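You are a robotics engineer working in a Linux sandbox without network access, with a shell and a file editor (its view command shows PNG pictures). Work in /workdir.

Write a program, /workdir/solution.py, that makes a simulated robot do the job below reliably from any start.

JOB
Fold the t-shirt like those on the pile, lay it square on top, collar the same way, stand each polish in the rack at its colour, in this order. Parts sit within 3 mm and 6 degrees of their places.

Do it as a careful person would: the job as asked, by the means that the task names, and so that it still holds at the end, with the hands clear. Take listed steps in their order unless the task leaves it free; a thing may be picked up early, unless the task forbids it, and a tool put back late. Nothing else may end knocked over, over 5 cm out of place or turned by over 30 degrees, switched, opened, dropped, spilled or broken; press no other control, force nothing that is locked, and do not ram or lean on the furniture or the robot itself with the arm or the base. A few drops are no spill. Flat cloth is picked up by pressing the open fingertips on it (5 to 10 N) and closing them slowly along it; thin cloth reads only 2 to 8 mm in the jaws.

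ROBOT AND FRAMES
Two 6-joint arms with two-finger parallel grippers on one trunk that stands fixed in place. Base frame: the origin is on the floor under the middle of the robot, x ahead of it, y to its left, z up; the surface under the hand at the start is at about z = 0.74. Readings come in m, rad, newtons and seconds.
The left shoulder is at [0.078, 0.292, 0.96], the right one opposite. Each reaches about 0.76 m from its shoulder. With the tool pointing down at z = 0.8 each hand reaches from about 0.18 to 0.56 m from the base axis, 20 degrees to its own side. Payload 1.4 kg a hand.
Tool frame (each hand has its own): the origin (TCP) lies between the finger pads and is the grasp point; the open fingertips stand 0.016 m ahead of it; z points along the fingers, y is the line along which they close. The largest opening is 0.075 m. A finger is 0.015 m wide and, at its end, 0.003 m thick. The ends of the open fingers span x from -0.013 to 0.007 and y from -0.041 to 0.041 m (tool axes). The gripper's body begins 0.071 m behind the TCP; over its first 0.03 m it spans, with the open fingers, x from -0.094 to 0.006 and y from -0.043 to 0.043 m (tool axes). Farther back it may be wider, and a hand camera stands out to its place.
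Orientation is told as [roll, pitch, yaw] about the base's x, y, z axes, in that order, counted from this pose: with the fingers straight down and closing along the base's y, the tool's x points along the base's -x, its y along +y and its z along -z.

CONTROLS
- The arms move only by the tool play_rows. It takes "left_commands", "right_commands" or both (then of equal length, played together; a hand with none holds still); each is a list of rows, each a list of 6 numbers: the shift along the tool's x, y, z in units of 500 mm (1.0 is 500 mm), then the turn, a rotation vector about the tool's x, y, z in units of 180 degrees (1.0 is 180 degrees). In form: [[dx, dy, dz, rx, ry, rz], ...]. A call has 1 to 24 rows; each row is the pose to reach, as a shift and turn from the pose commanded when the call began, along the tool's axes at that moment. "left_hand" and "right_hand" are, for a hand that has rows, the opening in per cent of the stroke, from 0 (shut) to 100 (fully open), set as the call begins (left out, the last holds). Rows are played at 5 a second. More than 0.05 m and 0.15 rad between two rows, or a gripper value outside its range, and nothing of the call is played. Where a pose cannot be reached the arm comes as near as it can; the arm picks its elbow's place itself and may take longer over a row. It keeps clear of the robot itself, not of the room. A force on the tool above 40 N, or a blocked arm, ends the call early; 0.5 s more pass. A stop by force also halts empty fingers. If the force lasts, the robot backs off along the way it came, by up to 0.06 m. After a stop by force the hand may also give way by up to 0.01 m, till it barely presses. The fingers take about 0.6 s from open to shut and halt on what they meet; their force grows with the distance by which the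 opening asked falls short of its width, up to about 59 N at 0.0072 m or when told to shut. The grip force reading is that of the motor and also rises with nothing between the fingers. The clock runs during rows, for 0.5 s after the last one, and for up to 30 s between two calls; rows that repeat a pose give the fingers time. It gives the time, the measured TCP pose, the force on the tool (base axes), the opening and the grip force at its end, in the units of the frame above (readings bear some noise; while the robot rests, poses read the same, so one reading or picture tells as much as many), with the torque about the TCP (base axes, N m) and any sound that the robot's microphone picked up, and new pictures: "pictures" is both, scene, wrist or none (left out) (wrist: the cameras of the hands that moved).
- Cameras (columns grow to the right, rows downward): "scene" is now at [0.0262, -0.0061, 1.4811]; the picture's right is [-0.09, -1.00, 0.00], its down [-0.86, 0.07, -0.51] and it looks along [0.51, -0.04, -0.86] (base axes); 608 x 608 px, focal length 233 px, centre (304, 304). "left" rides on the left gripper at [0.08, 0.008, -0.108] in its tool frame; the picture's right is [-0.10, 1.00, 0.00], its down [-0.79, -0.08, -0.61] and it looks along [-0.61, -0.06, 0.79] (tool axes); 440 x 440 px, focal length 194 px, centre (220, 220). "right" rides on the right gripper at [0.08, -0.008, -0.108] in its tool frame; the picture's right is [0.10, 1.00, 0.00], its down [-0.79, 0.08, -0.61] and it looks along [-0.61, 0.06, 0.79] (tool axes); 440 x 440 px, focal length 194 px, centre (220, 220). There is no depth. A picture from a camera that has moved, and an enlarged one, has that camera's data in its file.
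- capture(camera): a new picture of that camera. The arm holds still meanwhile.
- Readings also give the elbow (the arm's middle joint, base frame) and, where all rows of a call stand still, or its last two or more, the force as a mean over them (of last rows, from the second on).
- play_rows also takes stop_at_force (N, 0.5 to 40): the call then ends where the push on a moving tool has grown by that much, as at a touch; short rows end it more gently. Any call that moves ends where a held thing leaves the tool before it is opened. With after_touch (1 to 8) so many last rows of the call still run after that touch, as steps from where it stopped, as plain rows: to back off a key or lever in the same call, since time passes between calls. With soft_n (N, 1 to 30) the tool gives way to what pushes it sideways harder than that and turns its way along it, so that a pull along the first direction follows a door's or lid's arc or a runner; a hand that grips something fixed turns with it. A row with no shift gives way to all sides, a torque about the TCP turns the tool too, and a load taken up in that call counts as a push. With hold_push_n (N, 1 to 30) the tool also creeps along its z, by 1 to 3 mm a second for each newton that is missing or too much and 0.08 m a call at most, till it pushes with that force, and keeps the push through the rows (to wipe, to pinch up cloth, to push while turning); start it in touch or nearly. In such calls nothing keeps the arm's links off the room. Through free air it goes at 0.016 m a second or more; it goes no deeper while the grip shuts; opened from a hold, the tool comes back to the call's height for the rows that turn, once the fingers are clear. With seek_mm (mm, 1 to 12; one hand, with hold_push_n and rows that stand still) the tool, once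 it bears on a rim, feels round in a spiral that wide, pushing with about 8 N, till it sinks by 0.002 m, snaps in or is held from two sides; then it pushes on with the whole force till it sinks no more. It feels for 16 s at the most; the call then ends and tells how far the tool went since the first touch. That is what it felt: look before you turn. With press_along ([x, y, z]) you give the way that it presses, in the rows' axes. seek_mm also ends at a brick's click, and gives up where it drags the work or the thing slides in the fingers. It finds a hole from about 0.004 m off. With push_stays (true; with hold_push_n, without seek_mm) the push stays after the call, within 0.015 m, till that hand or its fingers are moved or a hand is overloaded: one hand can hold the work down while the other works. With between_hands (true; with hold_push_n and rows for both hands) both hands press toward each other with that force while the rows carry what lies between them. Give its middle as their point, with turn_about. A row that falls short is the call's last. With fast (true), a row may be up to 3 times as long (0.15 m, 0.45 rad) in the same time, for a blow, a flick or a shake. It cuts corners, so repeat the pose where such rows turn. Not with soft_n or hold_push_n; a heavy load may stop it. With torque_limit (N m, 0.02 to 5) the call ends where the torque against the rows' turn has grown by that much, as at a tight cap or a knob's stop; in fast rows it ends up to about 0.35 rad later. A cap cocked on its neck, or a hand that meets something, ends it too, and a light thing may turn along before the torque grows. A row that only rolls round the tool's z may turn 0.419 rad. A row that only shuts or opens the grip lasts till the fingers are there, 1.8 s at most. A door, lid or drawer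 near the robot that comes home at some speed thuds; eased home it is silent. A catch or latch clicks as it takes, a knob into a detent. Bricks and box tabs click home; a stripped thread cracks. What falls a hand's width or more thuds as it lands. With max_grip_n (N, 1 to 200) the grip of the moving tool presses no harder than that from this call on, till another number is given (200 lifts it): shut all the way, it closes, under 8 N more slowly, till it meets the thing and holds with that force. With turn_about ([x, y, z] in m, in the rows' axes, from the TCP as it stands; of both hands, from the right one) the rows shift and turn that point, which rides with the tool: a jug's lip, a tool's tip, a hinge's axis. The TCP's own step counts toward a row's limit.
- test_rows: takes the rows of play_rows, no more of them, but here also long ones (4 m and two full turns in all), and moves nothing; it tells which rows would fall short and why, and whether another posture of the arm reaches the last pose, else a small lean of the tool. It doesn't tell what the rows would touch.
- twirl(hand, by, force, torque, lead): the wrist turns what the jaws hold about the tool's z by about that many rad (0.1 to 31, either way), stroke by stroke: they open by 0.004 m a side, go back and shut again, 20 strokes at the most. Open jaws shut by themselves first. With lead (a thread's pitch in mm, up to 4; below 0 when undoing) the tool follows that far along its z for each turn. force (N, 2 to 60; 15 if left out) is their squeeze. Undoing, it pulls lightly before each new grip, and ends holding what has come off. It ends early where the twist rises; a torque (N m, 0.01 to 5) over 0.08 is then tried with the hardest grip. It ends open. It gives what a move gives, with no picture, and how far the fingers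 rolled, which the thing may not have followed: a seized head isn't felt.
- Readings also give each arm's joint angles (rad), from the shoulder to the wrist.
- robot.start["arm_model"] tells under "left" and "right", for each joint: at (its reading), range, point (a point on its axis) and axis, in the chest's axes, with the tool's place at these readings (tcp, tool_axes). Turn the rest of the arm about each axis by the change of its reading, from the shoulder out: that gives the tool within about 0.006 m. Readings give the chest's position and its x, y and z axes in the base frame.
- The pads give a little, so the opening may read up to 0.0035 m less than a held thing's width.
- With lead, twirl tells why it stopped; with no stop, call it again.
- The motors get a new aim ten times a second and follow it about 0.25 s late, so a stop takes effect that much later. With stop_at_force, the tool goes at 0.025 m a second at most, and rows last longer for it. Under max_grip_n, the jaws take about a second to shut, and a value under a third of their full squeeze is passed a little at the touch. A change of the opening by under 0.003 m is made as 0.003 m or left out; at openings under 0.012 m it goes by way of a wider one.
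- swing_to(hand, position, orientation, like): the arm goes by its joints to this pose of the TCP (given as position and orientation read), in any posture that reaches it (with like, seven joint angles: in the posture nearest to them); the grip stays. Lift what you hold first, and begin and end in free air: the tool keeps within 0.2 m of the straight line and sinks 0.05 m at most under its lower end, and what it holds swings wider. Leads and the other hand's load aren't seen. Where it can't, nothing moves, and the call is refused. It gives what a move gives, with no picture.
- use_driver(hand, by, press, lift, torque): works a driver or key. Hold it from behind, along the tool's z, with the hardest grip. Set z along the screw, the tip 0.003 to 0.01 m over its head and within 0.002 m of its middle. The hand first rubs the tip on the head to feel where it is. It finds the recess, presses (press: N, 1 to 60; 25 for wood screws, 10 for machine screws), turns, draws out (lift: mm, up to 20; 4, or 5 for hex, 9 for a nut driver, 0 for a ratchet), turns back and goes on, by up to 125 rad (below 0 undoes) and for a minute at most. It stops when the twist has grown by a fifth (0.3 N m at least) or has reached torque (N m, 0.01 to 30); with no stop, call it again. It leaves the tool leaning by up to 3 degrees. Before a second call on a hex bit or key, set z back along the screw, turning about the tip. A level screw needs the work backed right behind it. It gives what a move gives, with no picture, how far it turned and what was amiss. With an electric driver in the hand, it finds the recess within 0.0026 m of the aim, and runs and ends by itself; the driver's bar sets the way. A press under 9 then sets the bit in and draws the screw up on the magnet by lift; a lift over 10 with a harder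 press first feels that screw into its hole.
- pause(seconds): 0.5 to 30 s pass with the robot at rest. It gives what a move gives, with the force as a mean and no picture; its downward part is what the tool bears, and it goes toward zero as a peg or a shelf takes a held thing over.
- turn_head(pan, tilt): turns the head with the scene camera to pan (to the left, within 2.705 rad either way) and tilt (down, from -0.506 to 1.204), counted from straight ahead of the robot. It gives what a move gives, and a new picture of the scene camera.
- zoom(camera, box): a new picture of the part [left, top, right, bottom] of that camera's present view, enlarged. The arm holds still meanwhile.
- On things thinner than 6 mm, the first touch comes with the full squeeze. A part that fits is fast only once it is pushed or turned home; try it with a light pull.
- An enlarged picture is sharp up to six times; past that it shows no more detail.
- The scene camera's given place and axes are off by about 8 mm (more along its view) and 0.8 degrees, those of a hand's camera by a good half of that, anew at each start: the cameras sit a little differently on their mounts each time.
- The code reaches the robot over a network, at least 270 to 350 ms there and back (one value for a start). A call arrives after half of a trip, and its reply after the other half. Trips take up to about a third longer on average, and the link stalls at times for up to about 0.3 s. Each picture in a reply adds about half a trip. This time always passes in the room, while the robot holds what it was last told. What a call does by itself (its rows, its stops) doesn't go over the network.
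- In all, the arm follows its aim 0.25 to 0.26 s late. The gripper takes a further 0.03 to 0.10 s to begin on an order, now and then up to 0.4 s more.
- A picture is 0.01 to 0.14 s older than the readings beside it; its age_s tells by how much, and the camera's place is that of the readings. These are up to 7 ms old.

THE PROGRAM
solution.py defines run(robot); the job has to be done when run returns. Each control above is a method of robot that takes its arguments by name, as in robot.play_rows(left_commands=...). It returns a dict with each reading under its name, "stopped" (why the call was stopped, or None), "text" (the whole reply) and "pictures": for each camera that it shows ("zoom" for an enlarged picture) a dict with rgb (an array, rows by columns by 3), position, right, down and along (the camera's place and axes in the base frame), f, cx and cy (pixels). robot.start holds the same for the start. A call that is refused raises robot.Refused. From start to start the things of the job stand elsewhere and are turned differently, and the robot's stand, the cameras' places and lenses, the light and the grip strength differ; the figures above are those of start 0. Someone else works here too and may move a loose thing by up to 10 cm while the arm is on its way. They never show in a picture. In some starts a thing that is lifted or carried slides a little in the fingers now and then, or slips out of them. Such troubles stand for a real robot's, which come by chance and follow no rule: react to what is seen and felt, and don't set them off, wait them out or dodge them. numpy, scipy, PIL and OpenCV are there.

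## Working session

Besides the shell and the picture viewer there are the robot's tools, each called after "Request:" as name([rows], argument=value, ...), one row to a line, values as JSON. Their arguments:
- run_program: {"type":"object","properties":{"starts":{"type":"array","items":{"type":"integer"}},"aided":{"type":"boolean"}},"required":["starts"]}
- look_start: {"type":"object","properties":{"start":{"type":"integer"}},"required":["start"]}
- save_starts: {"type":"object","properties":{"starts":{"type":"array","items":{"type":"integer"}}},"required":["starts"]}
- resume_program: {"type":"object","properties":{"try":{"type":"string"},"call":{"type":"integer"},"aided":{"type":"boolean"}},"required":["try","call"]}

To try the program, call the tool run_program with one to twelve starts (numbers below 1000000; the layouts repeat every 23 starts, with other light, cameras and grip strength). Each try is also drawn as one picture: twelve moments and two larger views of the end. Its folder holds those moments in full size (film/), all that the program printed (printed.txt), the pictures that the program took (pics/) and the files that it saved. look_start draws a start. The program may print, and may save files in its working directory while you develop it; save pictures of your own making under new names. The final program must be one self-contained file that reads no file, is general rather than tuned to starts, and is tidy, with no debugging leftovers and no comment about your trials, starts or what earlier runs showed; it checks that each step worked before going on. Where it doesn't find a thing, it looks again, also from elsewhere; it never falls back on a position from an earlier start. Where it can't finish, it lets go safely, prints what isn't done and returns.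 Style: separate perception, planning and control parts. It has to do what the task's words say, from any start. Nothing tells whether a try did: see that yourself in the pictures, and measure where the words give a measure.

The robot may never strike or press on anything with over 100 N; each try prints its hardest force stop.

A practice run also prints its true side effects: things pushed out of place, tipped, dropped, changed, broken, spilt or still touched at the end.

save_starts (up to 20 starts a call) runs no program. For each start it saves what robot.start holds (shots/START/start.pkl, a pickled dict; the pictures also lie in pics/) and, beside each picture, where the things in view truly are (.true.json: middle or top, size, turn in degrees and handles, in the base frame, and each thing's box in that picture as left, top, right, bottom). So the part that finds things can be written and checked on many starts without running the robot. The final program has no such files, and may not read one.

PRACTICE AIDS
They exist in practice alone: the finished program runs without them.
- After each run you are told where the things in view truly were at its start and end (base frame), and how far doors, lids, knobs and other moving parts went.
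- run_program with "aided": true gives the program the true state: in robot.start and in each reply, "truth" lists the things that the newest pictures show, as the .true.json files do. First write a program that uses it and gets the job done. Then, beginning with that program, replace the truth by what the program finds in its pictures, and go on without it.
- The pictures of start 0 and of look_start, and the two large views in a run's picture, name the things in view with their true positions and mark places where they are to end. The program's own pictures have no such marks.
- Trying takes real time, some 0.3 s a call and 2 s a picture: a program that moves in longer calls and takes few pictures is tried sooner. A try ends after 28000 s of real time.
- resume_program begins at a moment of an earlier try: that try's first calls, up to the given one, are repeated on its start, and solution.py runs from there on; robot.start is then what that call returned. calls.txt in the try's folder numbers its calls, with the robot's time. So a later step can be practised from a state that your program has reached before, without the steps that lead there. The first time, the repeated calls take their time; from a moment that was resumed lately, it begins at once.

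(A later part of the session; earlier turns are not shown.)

View /workdir/m.png

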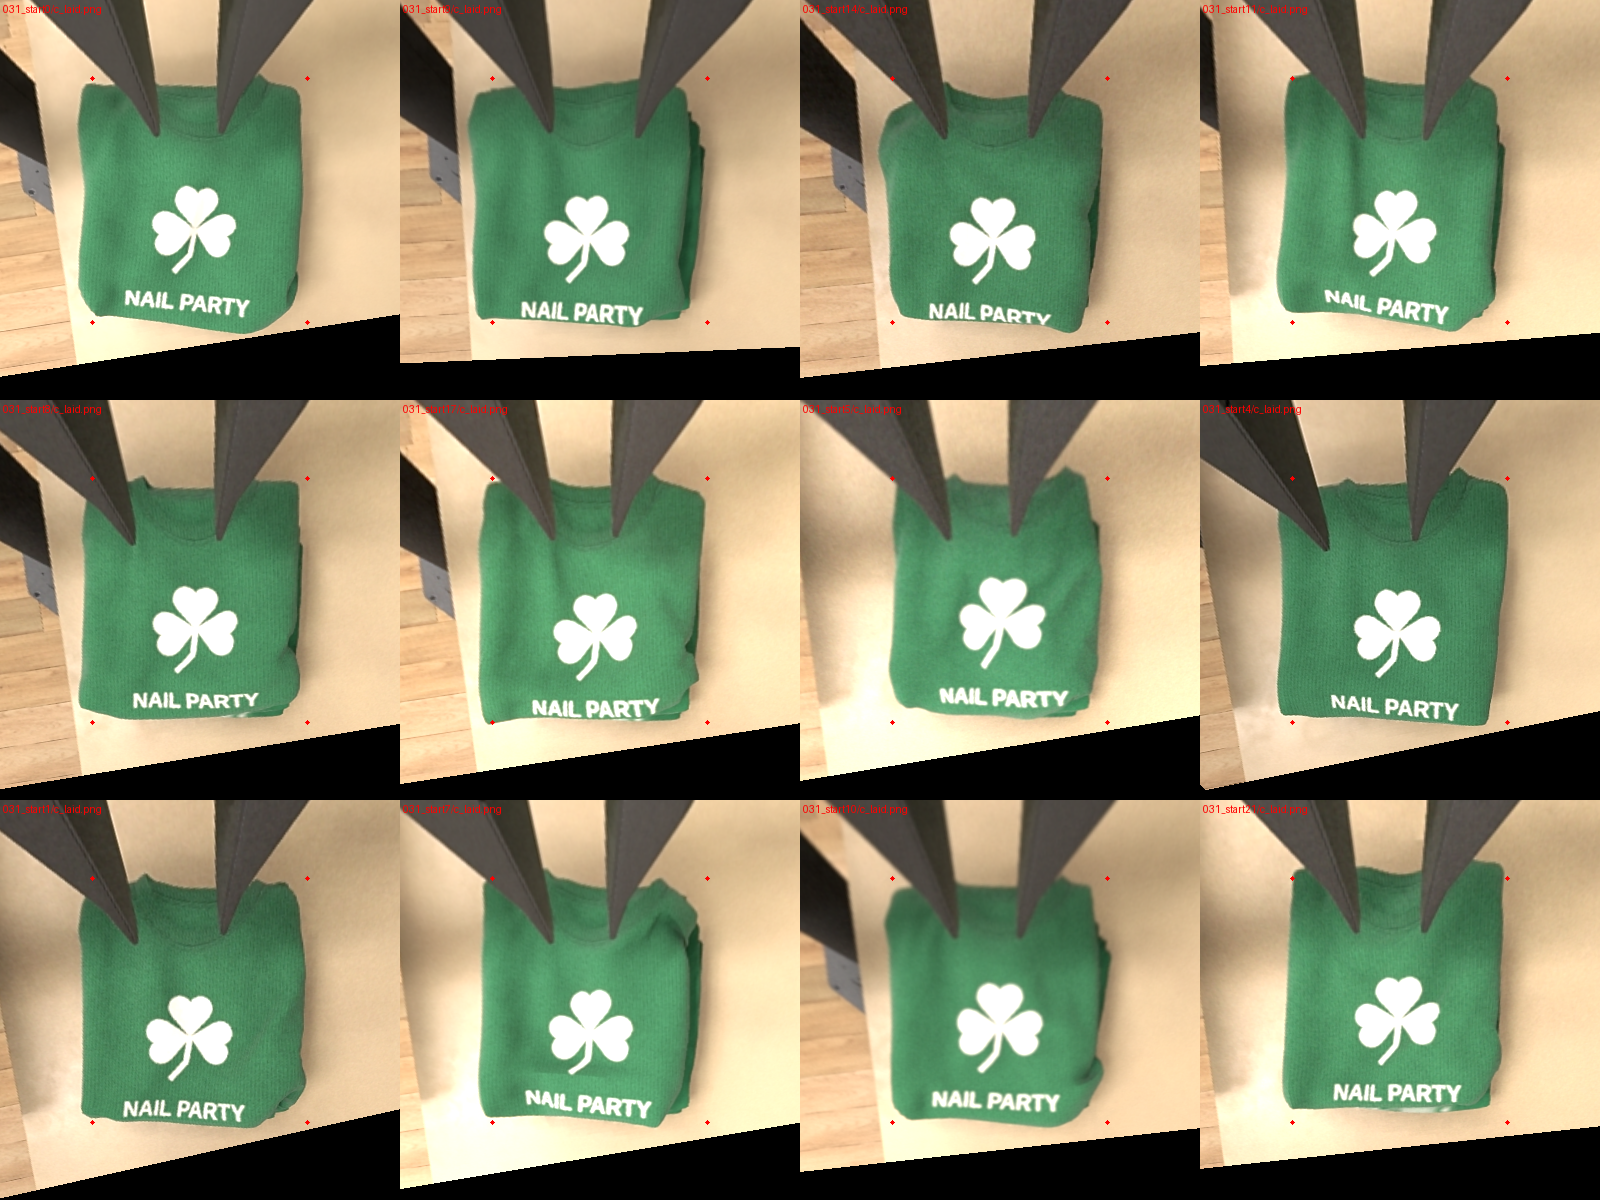

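```bash
cd /workdir; wc -l src/*.py; cat mk.sh; cat src/a_geometry.py; cat src/dbg.py; cat x9.py; cat x8.py
```

```text
  251 src/a_geometry.py
  285 src/b_perception.py
  248 src/b_polish.py
  280 src/c_planning.py
  104 src/c_polish.py
  199 src/d_control.py
   86 src/dbg.py
  216 src/e_job.py
  171 src/e_polish.py
 1840 total
#!/bin/bash
cd /workdir; (cat src/[a-e]_*.py; python3 keys.py; cat src/dbg.py "$@") > solution.py; python3 -m py_compile solution.py; date
"""Folds a t-shirt onto a pile of folded ones and stands nail polishes in their rack.

The left hand cannot reach the pile, and a neat fold takes two hands. So the pile is slid to
where both hands reach, the shirt is folded onto it, and the pile is slid back to its place.

Lengths are in metres and angles in degrees unless a name says otherwise. A pose is a pair of the
fingertips' place and the tool's axes, both in the base frame.
"""
import collections
import copy

import cv2
import numpy as np
from scipy import ndimage, optimize, stats
from scipy.spatial.transform import Rotation

# ======================================================================================
# Geometry
# ======================================================================================
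HANDS = ("left", "right")
UP = np.array([0.0, 0.0, 1.0])
TABLE = 0.74
TOOL_DOWN = np.diag([-1.0, 1.0, -1.0])
FULL_OPENING = 0.075
TIP = 0.016                                   # fingertips ahead of the TCP
LENS = np.array([0.08, 0.0, -0.108 - TIP])    # hand camera, from the fingertips in tool axes
WAIST = {"left": np.array([0.06, 0.3, 0.96]),  # on each arm's upright axis, level with its shoulder
         "right": np.array([0.06, -0.3, 0.96])}
SHOULDER_OUT, UPPER_ARM, FOREARM, WRIST_LINK, WRIST_ZERO = 0.02, 0.264, 0.2523, 0.074, 1.331
HAND = np.array([0.044, 0.0, 0.166 + TIP])    # from the last two axes to the fingertips
STIFFNESS = np.array([80.0, 80.0, 80.0, 10.0, 10.0, 10.0])  # of the joints, N m / rad


class Trouble(Exception):
    """A step could not be done."""


def unit(angle):
    angle = np.radians(angle)
    return np.stack([np.cos(angle), np.sin(angle)], -1)


def bearing(vector):
    vector = np.asarray(vector)
    return np.degrees(np.arctan2(vector[..., 1], vector[..., 0]))


def wrap(angle):
    return (angle + 180) % 360 - 180


def length(vector):
    return np.linalg.norm(vector, axis=-1)


def normalised(vector):
    return vector / length(vector)[..., None]


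def at_height(xy, z):
    xy = np.asarray(xy, float)
    return np.concatenate([xy, np.broadcast_to(z, xy.shape[:-1])[..., None]], -1)


def turn_between(first, second):
    """The rotation vector (rad, base axes) that takes one set of axes to another."""
    return Rotation.from_matrix(second @ first.T).as_rotvec()


def turned(axes, rotation_vector):
    rotations = Rotation.from_rotvec(np.reshape(rotation_vector, (-1, 3))).as_matrix()
    return rotations.reshape(np.shape(rotation_vector) + (3,)) @ axes


class Frame:
    """A place on the table with a direction; its coordinates run ahead and to the left."""

    def __init__(self, origin, angle):
        self.origin, self.angle = np.array(origin[:2], float), float(angle)
        self.ahead, self.left, self.row = unit(angle), unit(angle + 90), np.r_[self.origin, angle]

    def point(self, ahead, left=0.0):
        return self.origin + np.multiply.outer(ahead, self.ahead) + np.multiply.outer(left, self.left)

    def to_base(self, local):
        local = np.asarray(local, float)
        return self.point(local[..., 0], local[..., 1])

    def to_local(self, xy):
        offset = np.asarray(xy)[..., :2] - self.origin
        return np.stack([offset @ self.ahead, offset @ self.left], -1)

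    def moved(self, ahead=0.0, left=0.0, turn=0.0):
        return Frame(self.point(ahead, left), self.angle + turn)

    def towards(self, other, share):
        return Frame(self.origin + share * (other.origin - self.origin),
                     self.angle + share * wrap(other.angle - self.angle))

    def near(self, other, distance, angle):
        return length(self.origin - other.origin) <= distance and abs(wrap(self.angle - other.angle)) <= angle


def tilted(axes, tilt):
    """Axes after the fingers have swung along the level vector tilt, by as many degrees as that is long."""
    tilt = np.radians(tilt)
    return turned(axes, np.stack([tilt[..., 1], -tilt[..., 0], 0 * tilt[..., 0]], -1))


def attitude(heading, tilt=(0.0, 0.0)):
    """Tool axes: fingers down with the camera behind as seen along heading, then tilted."""
    return tilted(turned(TOOL_DOWN, np.multiply.outer(np.radians(heading), UP)), tilt)


def raised(pose, height):
    return pose[0] + height * UP, pose[1]


def backed(pose, distance):
    return pose[0] - distance * pose[1][:, 2], pose[1]


def at_plate(x, y, z):
    """Whether a hand camera would meet the plate that the robot's arms stand on."""
    return (x < 0.21) & (abs(y) < 0.49) & (z < 0.92)


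def posture(waist, place, axes):
    """Swing, reach and height of the wrist, and lean, side tilt and roll of the tool (rad)."""
    x, z = axes[..., 0], axes[..., 2]
    wrist = place - axes @ HAND - waist
    out = wrist[..., :2]
    radial = at_height(out / length(out)[..., None], 0.0)
    lean = np.arctan2((z * radial).sum(-1), -z[..., 2])
    side = np.arcsin(np.clip((z * np.cross(UP, radial)).sum(-1), -1, 1))
    unrolled = -(np.cos(lean)[..., None] * radial + np.sin(lean)[..., None] * UP)
    roll = np.arctan2(-(np.cross(unrolled, x) * z).sum(-1), (unrolled * x).sum(-1))
    return np.array([np.arctan2(out[..., 1], out[..., 0]), length(out), wrist[..., 2], lean, side, roll])


def pose_of(waist, stance):
    """The inverse of posture."""
    swing, reach, height, lean, side, roll = stance
    radial = np.array([np.cos(swing), np.sin(swing), 0.0])
    unrolled = -(np.cos(lean) * radial + np.sin(lean) * UP)
    z = np.cos(side) * (np.sin(lean) * radial - np.cos(lean) * UP) + np.sin(side) * np.cross(UP, radial)
    x = np.cos(roll) * unrolled - np.sin(roll) * np.cross(z, unrolled)
    axes = np.stack([x, np.cross(z, x), z], 1)
    return waist + height * UP + reach * radial + axes @ HAND, axes


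def arm_bend(stance):
    """Span from shoulder to forearm's end, the upper arm's slant and the wrist's pitch (rad)."""
    _, reach, height, lean, _, _ = stance
    out = reach - WRIST_LINK * np.sin(lean) - SHOULDER_OUT
    up = height + WRIST_LINK * np.cos(lean)
    span = np.hypot(out, up)
    cosine = (UPPER_ARM ** 2 + span ** 2 - FOREARM ** 2) / (2 * UPPER_ARM * span)
    slant = np.arctan2(out, up) - np.arccos(np.clip(cosine, -1, 1))
    rise = np.arctan2(up - UPPER_ARM * np.cos(slant), out - UPPER_ARM * np.sin(slant))
    return span, slant, WRIST_ZERO - lean + rise


def joint_axes(waist, pose):
    """A point and a direction for each joint's axis, from the shoulder out."""
    stance = posture(waist, *pose)
    swing, reach, height, lean, _, _ = stance
    slant = arm_bend(stance)[1]
    radial = np.array([np.cos(swing), np.sin(swing), 0.0])
    across = np.array([-radial[1], radial[0], 0.0])
    shoulder = waist + SHOULDER_OUT * radial
    elbow = shoulder + UPPER_ARM * (np.sin(slant) * radial + np.cos(slant) * UP)
    wrist = waist + height * UP + reach * radial
    link = np.sin(lean) * radial - np.cos(lean) * UP
    return (np.array([waist, shoulder, elbow, wrist - WRIST_LINK * link, wrist, wrist]),
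            np.array([UP, across, across, across, np.cross(link, across), pose[1][:, 2]]))


def bent(pose, joints, turns):
    """The pose after each of the joints has turned by so much (rad)."""
    place, axes = pose
    rotations = Rotation.from_rotvec(joints[1] * turns[:, None]).as_matrix()
    for point, rotation in zip(joints[0][::-1], rotations[::-1]):
        place, axes = point + rotation @ (place - point), rotation @ axes
    return place, axes


class Arm:
    """What an arm can reach, and how its true poses differ from those that it reads.

    error holds the six joints' offsets, a shift of the whole arm, its droop with reach, and the
    shift and turn of the camera on its mount.
    """
    ERROR_SPREAD = np.array([0.012] * 3 + [0.05] * 3 + [0.015, 0.015, 0.008, 0.012] + [0.003] * 3 + [0.005] * 3)
    USUAL_DROOP = 0.02

    def __init__(self, hand, error=np.zeros(16)):
        self.hand, self.error = hand, error
        self.waist = WAIST[hand] + error[6:9]

    def offsets(self, joints):
        reach = length((joints[0][3] - joints[0][0])[:2])
        return self.error[:6] + self.error[9] * (reach - 0.35) * np.eye(6)[1]

    def true(self, reading):
        pose = reading[0] + self.error[6:9], reading[1]
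        joints = joint_axes(self.waist, pose)
        return bent(pose, joints, self.offsets(joints))

    def reading(self, pose):
        joints = joint_axes(self.waist, pose)
        place, axes = bent(pose, joints, -self.offsets(joints))
        return place - self.error[6:9], axes

    def camera_error(self, reading, lens):
        """Shift and turn from where the hand camera is said to be to where it is."""
        place, axes = self.true(reading)
        true_lens = place + axes @ (reading[1].T @ (lens - reading[0]) + self.error[10:13])
        return np.r_[true_lens - lens, turn_between(reading[1], turned(axes, axes @ self.error[13:]))]

    def bearing(self, place):
        return bearing(np.asarray(place)[..., :2] - self.waist[:2])

    def reaches(self, place, axes, span_limit=0.5):
        stance = posture(self.waist, place, axes)
        span, _, pitch = arm_bend(stance)
        lens = place + axes @ LENS
        return ((span < span_limit) & (span > 0.17) & (abs(pitch) < 1.42) & (abs(stance[4]) < 1.4)
                & (abs(stance[5]) < 2.02 - abs(self.error[5])) & (lens[..., 2] > TABLE + 0.032)
                & ~at_plate(*np.moveaxis(lens, -1, 0)))

    def nearest(self, place, axes, span_limit=0.5, level=False):
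        """The reachable pose at a place that is tilted least from the axes wanted; if asked, with level jaws."""
        place, best = np.asarray(place, float), np.zeros(2)
        if not self.reaches(place, axes, span_limit):
            for step, count in ((6.0, 20), (1.0, 12)):
                steps = step * np.arange(-count, count + 1)
                tilts = best + (np.outer(steps, unit(bearing(axes[:, 1]) + 90)) if level
                                else np.stack(np.meshgrid(steps, steps), -1).reshape(-1, 2))
                tilts = tilts[self.reaches(place, tilted(axes, tilts), span_limit)]
                if not len(tilts):
                    raise Trouble(f"the {self.hand} hand cannot reach {np.round(place, 2)}")
                best = tilts[length(tilts).argmin()]
        return place, tilted(axes, best)

    def pressing(self, pose, force, contact=None):
        """The pose to aim at so that the soft arm, held up at pose, bears with force (N) on a contact or its tips."""
        points, axes = joints = joint_axes(self.waist, pose)
        levers = (pose[0] if contact is None else contact) - points
        return bent(pose, joints, (np.cross(levers, force) * axes).sum(1) / STIFFNESS)



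# ---------------------------------------------------------------- debugging wrapper (never in the final file)
import pickle, sys, traceback, time
np.set_printoptions(precision=4, suppress=True, linewidth=200)
def log(*a):
    with open('log.txt', 'a') as f: print(*a, file=f)
Frame.__repr__ = lambda s: f'F({s.origin[0]:.4f},{s.origin[1]:.4f},{s.angle:.1f})'
RECORD = []; LIMIT = [1e9]
_play = Arms.play
def play(s, poses, opening=None, **o):
    if s.reply['clock'] > LIMIT[0]: raise KeyboardInterrupt
    done = _play(s, poses, opening, **o); r = s.reply
    f = sys._getframe(1)
    while f.f_code.co_name in ('follow', 'travel', 'stay', 'press', 'park', 'look', 'settle'): f = f.f_back
    tag = f'{f.f_code.co_name}:{f.f_lineno}'
    for h in poses:
        p, R = s.reading(h); cp, cR = poses[h][-1]
        log(f"{r['clock']:6.1f} {tag} {h[0]}{len(poses[h])} p", np.round(s.pose(h)[0], 3), 'err', np.round(1000 * (p - cp)).astype(int), 'rot', np.round(np.degrees(turn_between(cR, R))).astype(int),
            'F', np.round(r[h + '_ft_force']).astype(int), 'gap', round(1000 * r[h + '_finger_gap'], 1), round(r[h + '_finger_force']), r['stopped'] or '')
    std = ('clock', 'left_', 'right_', 'chest', 'head pan', 'left joints allow', 'right joints allow', 'truth', 'pictures', 'stops so far')
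    extra = [l for l in r['text'].split('\n') if not l.startswith(std)]
    if extra: log('    TEXT', extra)
    if o.get('pictures'):
        for t in r.get('truth', []):
            if t['name'].startswith('folded') and f.f_code.co_name not in ('take', 'sight', 'stand'): log('   truth', t['centre'], t['yaw'] + 90)
        if f.f_code.co_name in ('view_pile', 'pat', 'edges'): log('   rel', rel(r.get('truth', [])))
    RECORD.append((tag, {h: poses[h][-1] for h in poses}, {h: s.models[h].error for h in HANDS}, {k: v for k, v in r.items() if k not in ('text',)}))
    return done
Arms.play = play
LOOKS = []
_look = Head.look
def look(s, *a):
    z = s.robot.zoom
    class R:
        def zoom(self, **k):
            r = z(**k); self.r = r; return r
    real, s.robot = s.robot, R()
    try: p = _look(s, *a)
    finally: rr, s.robot = s.robot, real
    LOOKS.append((sys._getframe(1).f_code.co_name, rr.r['pictures']['zoom'], s.colour, s.error, rr.r.get('truth', []), rr.r.get('clock')))
    for t in rr.r.get('truth', []):
        if t['name'].startswith('folded'): log('   truth', t['centre'], t['yaw'] + 90)
    return p
Head.look = look
SHOTS = []
def plain(p): return dict(rgb=np.clip(p.rgb * 150, 0, 255).round().astype(np.uint8), position=p.position, right=p.axes[0], down=p.axes[1], along=p.axes[2], f=p.focal, cx=p.centre[0] + 0.5, cy=p.centre[1] + 0.5)
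def keep(tag, job, picture, **more):
    SHOTS.append(dict(tag=tag, picture=plain(picture), hand=job.arms.pose('left'), clock=job.arms.reply['clock'], **{k: plain(v) if isinstance(v, Picture) else v for k, v in more.items()}))
def calibrate_left(arms, f):
    target = Target(f.find_shirt(), f.shirt); hand = 'left'; shots = []
    for place, heading, tilt, towards in CALIBRATION_VIEWS[hand]:
        arms.travel({hand: arms.models[hand].nearest(place, attitude(heading, tilt * unit(towards)))})
        arms.stay([hand], pictures="wrist"); shots.append((arms.reading(hand), arms.reply["pictures"][hand]))
    colour = table_colour(shots[0][1])
    arms.models[hand], agreement = calibrated(hand, [(reading, Picture(data, colour)) for reading, data in shots], target); arms.colours[hand] = colour
def dump(**more):
    pickle.dump(dict(shots=SHOTS, record=RECORD, looks=LOOKS, **more), open('record.pkl', 'wb'))
def snap(picture, name, frame, z, reach):
    g = frame.to_base(np.stack(np.mgrid[reach:-reach:400j, reach:-reach:400j], -1))
    im = np.clip(np.nan_to_num(picture.colours(at_height(g, z))) * [230, 200, 160], 0, 255).astype(np.uint8).copy()
    for a in (-1, 1):
        for b in (-1, 1): cv2.circle(im, (int(200 - b * 0.1075 / reach * 200), int(200 - a * 0.122 / reach * 200)), 2, (255, 0, 0), -1)
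    cv2.imwrite(name + '.png', im[..., ::-1])
def variant(robot, starts):
    for i, s in enumerate(starts):
        if abs(robot.start['left_position'][0] - KEYS[s][0]) + abs(robot.start['left_position'][1] - KEYS[s][1]) < 0.002: return i
    return 0
def test(arms, way):
    r = arms.robot.test_rows(**{h + '_commands': arms.rows(h, way[h]) for h in way})
    return [l for l in r['text'].split('\n') if not l.startswith(('clock', 'left_', 'right_', 'chest', 'head pan', 'truth', 'pictures'))]
def rel(tr):
    sl = sorted([t for t in tr if t['name'].startswith('folded')], key=lambda t: t['centre'][2]); sh = [t for t in tr if t['name'] == 'green t-shirt']
    if not sl or not sh or sh[0]['centre'][2] < 0.76: return ''
    top = Frame(sl[-1]['centre'], sl[-1]['yaw'] + 90); sh = sh[0]
    f = lambda p: np.round(1000 * np.r_[top.to_local(p), p[2] - 0.782]).astype(int).tolist()
    return dict(c=f(sh['centre']), corners=sorted(f(p) for p in sh['corners']), neck=f(sh['neck']) if 'neck' in sh else None, top=round(1000 * (sh['top_z'] - 0.782)), open=sh['lies_open'])
def pat(f, fold):
    f.arms.stay(['right'], pictures='wrist')
    poses = fold.over_pile(0.075, 0.02)
    f.arms.follow(by_hand([fold.over_pile(0.075, h) for h in (0.11, 0.07)]), opening=0.04)
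    f.arms.follow({h: [p] + [f.arms.models[h].pressing(p, -3 * UP)] * 3 for h, p in poses.items()}, 0.015)
    f.arms.follow(by_hand([fold.over_pile(0.075, h) for h in (0.03, 0.05, 0.08, 0.12)]), 0.025)
def edges(f):
    for i, (a, l) in enumerate(((0.11, 0.1), (-0.125, -0.105))):
        picture = f.view_pile(f.pile.point(a, l)); keep('edge', f, picture, pile=f.pile.row, truth=f.arms.reply.get('truth')); snap(picture, f'e_edge{i}', f.pile, 0.79, 0.2)
def run(robot):
    V = variant(robot, [0, 9, 14, 11, 8, 17, 5, 4, 1, 7, 10, 21]); LIMIT[0] = 560
    K = [{}, dict(OVERSHOOT=0.01, BULGE=0.02, LEAN=35), dict(END=(0.085, 0.014), LEAN=45, RAMP=0.18), dict(TAUT=0.007, RAMP=0.185, OVERSHOOT=-0.008)][V % 4]
    for k, v in K.items(): setattr(SideFold, k, v)
    Folder.PRESS, Folder.IN_TURN = [(6, False), (9, False), (7, True)][V % 3]; Folder.PAT = V in (1, 2, 4, 7, 8)
    log('V', V, K, Folder.PRESS, Folder.IN_TURN, Folder.PAT)
    try:
        arms = Arms(robot); arms.park(*HANDS); head = Head(robot); f = Folder(arms, head); r = Racker(arms, head)
        f.calibrate(); r.clear_the_way(); f.fold_in_half(); f.fetch_pile(); f.fold_onto_pile(); edges(f); f.return_pile()
    except BaseException: log(traceback.format_exc()); print(traceback.format_exc()[-300:])
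    dump()
def run(robot):
    LIMIT[0] = 400
    try:
        arms = Arms(robot); arms.park(*HANDS); head = Head(robot); f = Folder(arms, head)
        calibrate_left(arms, f)
        r = Racker(arms, head); r.clear_the_way(); r.fill()
    except BaseException: log(traceback.format_exc()); print(traceback.format_exc()[-300:])
    dump()
```

```bash
cd /workdir; cat src/e_job.py
```

```text
# ======================================================================================
# The job
# ======================================================================================
class Folder:
    """Folds the shirt onto the pile."""
    PRESS, LAYER = 7, 0.0016
    IN_TURN, PAT = False, False  #DBG

    def __init__(self, arms, head):
        self.arms, self.head = arms, head
        self.shirt = self.half = self.mark = self.pile = self.home = None
        self.loaded = False

    def find_shirt(self):
        """Measures the flat shirt, and gives the picture that shows it."""
        middle = (0.5, -0.14)
        for picture in self.head.looks(middle, 0.42):
            for garment in find_garments(picture, middle, (0.36, 0.4), CLOTH_TOP)[:1]:
                self.shirt = Shirt(picture, garment)
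                log('SHIRT', self.shirt.frame, self.shirt.width, self.shirt.length, self.shirt.span)  #DBG
                if abs(self.shirt.length - 2 * PILE_LENGTH) < 0.06:
                    return picture
        raise Trouble("no flat shirt is in sight")

    def calibrate_arm(self, hand, target):
        """Learns an arm's errors by looking at the flat shirt with its camera. Tells whether its views agree."""
        shots = []
        for place, heading, tilt, towards in CALIBRATION_VIEWS[hand]:
            self.arms.travel({hand: self.arms.models[hand].nearest(place, attitude(heading, tilt * unit(towards)))})
            self.arms.stay([hand], pictures="wrist")
            shots.append((self.arms.reading(hand), self.arms.reply["pictures"][hand]))
        self.arms.park(hand)
        colour = table_colour(shots[0][1])
        model, agreement = calibrated(hand, [(reading, Picture(data, colour)) for reading, data in shots], target)
        log('CAL', hand, agreement, np.degrees(model.error[:6]).round(1), (1000 * model.error[6:]).round())  #DBG
        self.arms.models[hand], self.arms.colours[hand] = model, colour
        return agreement > 0.45

    def calibrate(self):
        picture = self.find_shirt()
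        for _ in range(3):
            target, before = Target(picture, self.shirt), self.shirt.frame
            agreed = all([self.calibrate_arm(hand, target) for hand in HANDS])
            picture = self.find_shirt()
            if agreed and self.shirt.frame.near(before, 0.005, 1.5):
                return
        raise Trouble("the hands' cameras do not agree with the head's")

    def hover(self, fold, points):
        """Brings the open fingers to just over the cloth. If that has been moved meanwhile, they leave again."""
        poses = fold.pinch()
        above = {hand: self.arms.models[hand].nearest(*raised(pose, 0.1)) for hand, pose in poses.items()}
        self.arms.travel(above, {hand: raised(pose, 0.025) for hand, pose in poses.items()}, opening=fold.OPENING)
        if not has_moved(self.head.look(points.mean(0), 0.36), points):
            return True
        self.arms.travel(above)
        self.arms.park(*HANDS)
        return False

    def layers(self, hand):
        """How many layers of cloth a hand has pinched up, judged by its gap as that would be at a full squeeze."""
        return (self.arms.gap(hand) - 0.00003 * (58 - self.arms.squeeze(hand))) / self.LAYER

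    def pinch(self, fold, wanted, needed):
        """Pinches the cloth up with both hands; a hand that has fewer layers than wanted tries again."""
        hands = HANDS
        for attempt in range(3):
            poses = {hand: fold.pinch()[hand] for hand in hands}
            if attempt:
                self.arms.stay(hands, 2, opening=0.028)
                self.arms.follow({hand: [raised(self.arms.pose(hand), 0.025)] for hand in hands})
                self.arms.follow({hand: [raised(poses[hand], 0.025)] * 3 for hand in hands}, opening=fold.OPENING)
            self.arms.press(poses, self.PRESS + 2 * attempt)
            log('PRESSED', {h: (1000 * (self.arms.pose(h)[0] - poses[h][0])).round() for h in poses})  #DBG
            if self.IN_TURN and wanted > 2 and len(hands) == 2:  #DBG
                self.arms.stay(['right'], opening=0.0, max_grip_n=7); self.arms.stay(['right'], opening=0.0, max_grip_n=200)  #DBG
                self.arms.follow({'right': [raised(poses['right'], 0.015)]}, 0.012); hands = ['left']  #DBG
            self.arms.stay(hands, opening=0.0, max_grip_n=7)
            self.arms.stay(hands, opening=0.0, max_grip_n=200)
            self.arms.stay(hands, 2)
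            log('LAYERS', {h: round(self.layers(h), 2) for h in HANDS})  #DBG
            hands = [hand for hand in HANDS if self.layers(hand) < wanted]
            if not hands or attempt == 2:
                break
            fold.vary(hands)
        if any(self.layers(hand) < needed for hand in HANDS):
            raise Trouble("the shirt could not be pinched up")

    def lay_down(self, fold, step):
        """Lifts the pinched shirt, lays it down and lets go."""
        lifted = self.arms.follow(fold.lift(), 0.04) and self.arms.stay(HANDS, 3)
        held = all(self.arms.gap(hand) > 0.0008 for hand in HANDS)
        log('HANGS', lifted, {h: round(self.layers(h), 2) for h in HANDS})  #DBG
        if isinstance(fold, SideFold): self.head.look((0.45, -0.4), 0.5)  #DBG
        self.arms.follow(fold.lay(), step)
        self.arms.stay(HANDS, 2, opening=0.028)
        if not self.arms.follow(fold.leave(), 0.03):
            self.arms.rise(HANDS, 0.17)
        if self.PAT and isinstance(fold, SideFold): pat(self, fold)  #DBG
        if not held:
            raise Trouble("the shirt slipped out of the fingers")

    def fold_in_half(self):
        for _ in range(3):
            self.find_shirt()
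            fold = HalfFold(self.arms.models, self.shirt, HALF_FOLD_PLACE)
            if self.hover(fold, self.shirt.points):
                break
        else:
            raise Trouble("the shirt does not stay in its place")
        self.pinch(fold, 1.4, 0.6)
        self.lay_down(fold, 0.04)
        self.find_half()

    def find_half(self):
        """Measures the half-folded shirt and checks it."""
        self.arms.park(*HANDS)
        middle = HALF_FOLD_PLACE.origin
        for picture in self.head.looks(middle, 0.36):
            snap(picture, 'a_half', HALF_FOLD_PLACE, 0.748, 0.3)  #DBG
            for garment in find_garments(picture, middle, (0.36, 0.3), HalfFolded.TOP)[:1]:
                self.half = HalfFolded(picture, garment, self.shirt)
                log('HALF', self.half.frame, self.half.likeness, self.half.length)  #DBG
                if self.half.likeness > 0.6 and abs(self.half.length - PILE_LENGTH) < 0.05:
                    return
        raise Trouble("the shirt does not lie folded in half")

    def search_pile(self):
        """Looks for the pile all over its side of the table."""
        self.arms.park("right")
        middle = Frame((0.45, -0.5), 0)
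        for picture in self.head.looks(middle.origin, 0.36):
            pile = self.mark.find(picture, middle, 0.2, 180)
            log('SEARCH', pile, self.mark.likeness)  #DBG
            if pile:
                return pile
        raise Trouble("the pile is not in sight")

    def view_pile(self, place):
        return self.arms.look("right", view_of(self.arms.models["right"], place, 0.33, 100))

    def find_pile(self, expected):
        """Looks down on the pile with the right hand's camera."""
        for _ in range(3):
            picture = self.view_pile(expected.to_base(self.mark.offset))
            pile = self.mark.find(picture, expected, 0.07, 36)
            log('PILE', pile, 'expected', expected, self.mark.likeness)  #DBG
            if pile and length(pile.origin - expected.origin) < 0.05:
                return pile
            expected = pile or self.search_pile()
        return expected

    def push(self, push):
        """One push at the pile. Gives where that should have left it."""
        model, start, reached = self.arms.models["right"], raised(push.clear[0], push.lift), 0
        self.arms.travel({"right": model.nearest(*raised(start, 0.11))}, {"right": raised(start, 0.018)},
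                         opening=push.opening)
        self.arms.follow({"right": [start]}, 0.0065)
        if self.arms.pose("right")[0][2] < start[0][2] + 0.012:
            reached = self.arms.shove("right", push.poses, push.lift)
            RECORD[-1][3]['push'] = push.poses, push.opening, self.pile.row, self.plan  #DBG
            self.arms.follow({"right": [model.nearest(*raised(push.clear[reached], 0.008))]}, 0.018)
        log('REACHED', reached, len(push.poses) - 1)  #DBG
        self.arms.rise(["right"], 0.13)
        return push.outcomes[reached]

    def slide_pile(self, berth):
        """Pushes the pile into a berth. Gives how far off it ends, as a share of the leeway."""
        keep_out = None if self.loaded else self.half.frame.moved(-PILE_LENGTH / 2 - 0.01)
        pusher = Pusher(self.arms.models["right"], self.loaded, self.shirt.frame.origin[0] - 0.03, keep_out)
        for _ in range(9):
            if berth.miss(self.pile.row) < 1:
                break
            push = pusher.next_push(self.pile, berth)
            log('PLAN', *pusher.last_plan); self.plan = pusher.last_plan  #DBG
            self.pile = self.find_pile(self.push(push))
        return berth.miss(self.pile.row)

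    def fetch_pile(self):
        self.mark = PileMark(self.shirt.pattern, PILE_TOP - 0.003, PILE_PRINT)
        self.home = self.pile = self.find_pile(self.search_pile())
        if self.slide_pile(Berth(PILE_STAGE, STAGE_LEEWAY)) > 1.5:
            raise Trouble("the pile did not get to where both hands reach it")

    def fold_onto_pile(self):
        for attempt in range(3):
            if attempt:
                self.pile = self.find_pile(self.pile)
            self.find_half()
            fold = SideFold(self.arms.models, self.half.frame, self.pile)
            if self.hover(fold, self.half.points):
                break
        else:
            raise Trouble("the shirt does not stay in its place")
        self.pinch(fold, 2.5, 1.4)
        self.loaded = True
        self.lay_down(fold, 0.03)
        self.arms.park("left")
        self.inspect()

    def inspect(self):
        """Learns where the new shirt's print lies on the pile."""
        expected = self.pile.to_base(PILE_PRINT)
        picture = self.view_pile(expected)
        keep('laid', self, picture, pile=self.pile.row, truth=self.arms.reply.get('truth')); snap(picture, 'c_laid', self.pile, 0.795, 0.2)  #DBG
        place = (find_emblems(picture, expected, 0.12, LAID_TOP) + [self.pile.origin])[0]
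        self.mark = PileMark(print_pattern(picture, Frame(place, self.pile.angle), LAID_TOP), LAID_TOP, self.pile.to_local(place))

    def return_pile(self):
        miss = self.slide_pile(Berth(self.home, HOME_LEEWAY))
        self.arms.park("right")
        snap(self.head.look(self.pile.origin, 0.23), 'd_end', self.pile, 0.795, 0.2)  #DBG
        if miss > 2:
            raise Trouble("the pile did not get back to its place")
```

```bash
cd /workdir; cat src/e_polish.py
```

```text
class Racker:
    """Moves the polishes with the left hand. Each is known by the number of its hole."""
    SQUEEZE, SHIRT_REACH = 40, 0.18

    def __init__(self, arms, head):
        self.arms, self.head = arms, head
        self.rack = self.colours = self.reacher = None
        self.feet, self.seated, self.levels = {}, set(), []

    def survey(self):
        """Finds the rack and the bottles with the head camera."""
        self.arms.park("left")
        picture = self.head.look(POLISH_AREA[0].origin, 0.36)
        self.rack = Rack(picture, self.rack and self.rack.frame)
        if self.rack.likeness < 0.45:
            raise Trouble("the rack is not in sight")
        if self.colours is None:
            self.colours = self.rack.colours
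        self.feet = bottles_by_colour(picture, self.rack, self.colours)
        self.seated = {hole for hole in self.seated if self.rack.covers(self.feet.get(hole, self.rack.seats[hole]))}
        self.feet.update({hole: self.rack.seats[hole] for hole in self.seated})
        self.reacher = Reacher(self.arms.models["left"], self.rack)
        log('SURVEY', self.rack.frame, self.rack.likeness, self.seated, {int(h): f.round(3) for h, f in self.feet.items()})

    def others(self, hole):
        return [foot for other, foot in self.feet.items() if other != hole]

    def holding(self):
        return 0.01 < self.arms.gap("left") < 0.018

    def take(self, hole, move):
        """Picks a bottle up by its cap. Gives how it sits in the hand, or None if it was not there."""
        foot = self.feet[hole]
        pose = Reacher.pose(foot, move.pick, move.lean)
        self.arms.travel({"left": raised(pose, Reacher.CARRY)}, {"left": raised(pose, 0.04)}, opening=Reacher.OPENING)
        picture = self.arms.look("left")
        (seen, _), share = fit_bottle(picture, (foot, np.eye(3)), (0.022, 0.022, 0))
        log('PRE', hole, (1000 * (seen - foot)).round(1), round(share, 2)); keep('pre', self, picture, foot=foot, seen=seen)
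        if share > 0.5:
            pose = Reacher.pose(seen, move.pick, move.lean)
            self.arms.follow({"left": [raised(pose, 0.02), raised(pose, -0.002)]}, 0.012)
            self.arms.stay(["left"], opening=0.0, max_grip_n=self.SQUEEZE)
        load = Load(self.arms.pose("left"), (seen, np.eye(3)))
        if not self.holding():
            self.arms.stay(["left"], opening=Reacher.OPENING)
        self.arms.follow({"left": [raised(pose, Reacher.CARRY)]}, 0.02)
        return load if self.holding() else None

    def bring(self, load, move, height):
        """Carries the bottle till it hangs at a height over its goal. Gives the tool's axes there."""
        pose = load.hand(move.goal, Reacher.pose(move.goal, move.put, move.lean)[1])
        self.arms.travel({"left": raised(pose, Reacher.CARRY)}, {"left": raised(pose, height)})
        return pose[1]

    def sight(self, load):
        """A picture from the hand's camera, and how the bottle sits in the hand now."""
        picture = self.arms.look("left")
        hand = self.arms.pose("left")
        bottle, _ = fit_bottle(picture, load.bottle(hand), (0.012, 0.012, 0.012))
        close = self.arms.close_up("left", bottle[0] + 0.018 * UP, 0.032)
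        bottle, share = refit_bottle(close, bottle)
        log('HELD', round(share, 2), 'moved', (1000 * (bottle[0] - load.bottle(hand)[0])).round(1), 'tilt', np.degrees(bottle[1][:2, 2]).round(1))
        keep('hover', self, picture, close=close, bottle=bottle)
        return picture, Load(hand, bottle) if share > 0.4 else load

    def let_go(self):
        here = self.arms.pose("left")
        self.arms.follow({"left": [raised(here, -0.004)] * 2})
        self.arms.stay(["left"], 2, opening=Reacher.RELEASE)
        self.arms.follow({"left": [raised(here, 0.03), raised(here, Reacher.CARRY)]}, 0.016)

    def set_down(self, load, move):
        """Stands the bottle on the table."""
        axes = self.bring(load, move, 0.02)
        _, load = self.sight(load)
        pose = load.hand(move.goal, load.upright(axes))
        self.arms.follow({"left": [pose] + [self.reacher.arm.pressing(pose, -1.5 * UP, move.goal)] * 2}, 0.006)
        log('SET', (1000 * (load.bottle(self.arms.pose('left'))[0] - move.goal)).round(1))
        self.let_go()

    def sight_rack(self, picture, hole, load):
        """The rack's pose as the hand's camera sees it, or None. Its level is best known from when it was empty."""
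        hand = self.arms.pose("left")
        guess = flat_pose(self.rack.frame, np.median(self.levels or [RACK_TOP]))
        rack, share = fit_rack(picture, guess, hiding(hand, [load.bottle(hand)[0]] + self.others(hole)),
                               0.0015 if self.levels else 0.0075)
        log('SIGHT', hole, 'rack', (1000 * (rack[0] - guess[0])).round(1), round(share, 2)); SHOTS[-1].update(rack_pose=rack, hole=hole)
        if share > 0.7:
            self.levels.append(rack[0][2])
        return rack if share > 0.5 else None

    def work_in(self, load, rim, axes, direction):
        """One try at the hole. Tells whether the bottle is in."""
        def depth_after(poses):
            self.arms.follow({"left": [(place + off / 2, turn) for place, turn in poses]})
            o = load.bottle(self.arms.pose('left'))[0] - rim; log('STAGE', len(poses), (1000 * np.r_[Frame((0, 0), direction).to_local(o), o[2]]).round(1))
            return rim[2] - load.bottle(self.arms.pose("left"))[0][2]

        scoop = load.scoop(self.reacher.arm, rim, axes, direction)
        off = self.arms.settle("left", scoop.above)
        if depth_after(scoop.gentle) < 0.004 and depth_after(scoop.harder) < 0.002:
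            return False
        return depth_after(scoop.righting) > 0.006 and self.holding()

    def insert(self, hole, load, move):
        """Works the bottle into its hole and lets go. If it does not go in, it is lifted clear and kept hold of."""
        axes = self.bring(load, move, 0.032)
        for swerve in (0, 0, 40, -40):
            if not self.holding():
                break
            picture, load = self.sight(load)
            rack, axes = self.sight_rack(picture, hole, load), load.upright(axes)
            if rack is None:
                break
            rim = rim_of(rack, hole)
            if self.work_in(load, rim, axes, move.put + 180 + swerve):
                log('TRY IN')
                self.let_go()
                self.seated.add(hole)
                return
            log('TRY RIM')
            self.arms.follow({"left": [raised(self.arms.pose("left"), 0.014), load.hand(rim + 0.022 * UP, axes)]}, 0.008)
        self.arms.follow({"left": [load.hand(move.goal + Reacher.CARRY * UP, axes)]}, 0.02)

    def put_back(self, hole, load, move):
        """Stands a bottle that did not go in on the table again."""
        self.survey()
        spot = self.reacher.free_spot(move.goal, self.others(hole))
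        self.set_down(load, move._replace(goal=spot, put=self.reacher.arm.bearing(spot)))

    def move_aside(self, hole):
        """Takes a bottle to a free spot. Tells whether there was a way."""
        spot = self.reacher.free_spot(self.feet[hole], self.others(hole))
        move = self.reacher.move(self.feet[hole], spot, self.others(hole))
        log('ASIDE', hole, move)
        load = move and self.take(hole, move)
        if load:
            self.set_down(load, move)
        return bool(move)

    def clear_the_way(self):
        """Stands aside the bottles that the shirt would sweep over."""
        for _ in range(2 * len(HOLES)):
            self.survey()
            near = [hole for hole, foot in self.feet.items() if foot[1] < self.SHIRT_REACH and not self.rack.covers(foot)]
            if not any(self.move_aside(hole) for hole in sorted(near, key=lambda hole: self.feet[hole][0])):
                return

    def fill(self):
        """Fills the rack from its far side on."""
        tries = collections.Counter()
        while True:
            self.survey()
            waiting = [hole for hole in self.feet if hole not in self.seated and tries[hole] < 3]
            if not waiting:
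                break
            waiting.sort(key=lambda hole: -length(self.rack.seats[hole] - self.reacher.arm.waist))
            moves = ((hole, self.reacher.move(self.feet[hole], self.rack.seats[hole], self.others(hole))) for hole in waiting)
            hole, move = next((pair for pair in moves if pair[1]), (min(waiting, key=tries.__getitem__), None))
            log('MOVE', hole, move)
            tries[hole] += 1
            if move is None:
                self.move_aside(hole)
            elif load := self.take(hole, move):
                self.insert(hole, load, move)
                if self.holding():
                    self.put_back(hole, load, move)
        if len(self.seated) < len(HOLES):
            raise Trouble(f"only {len(self.seated)} of {len(HOLES)} polishes stand in the rack")
```

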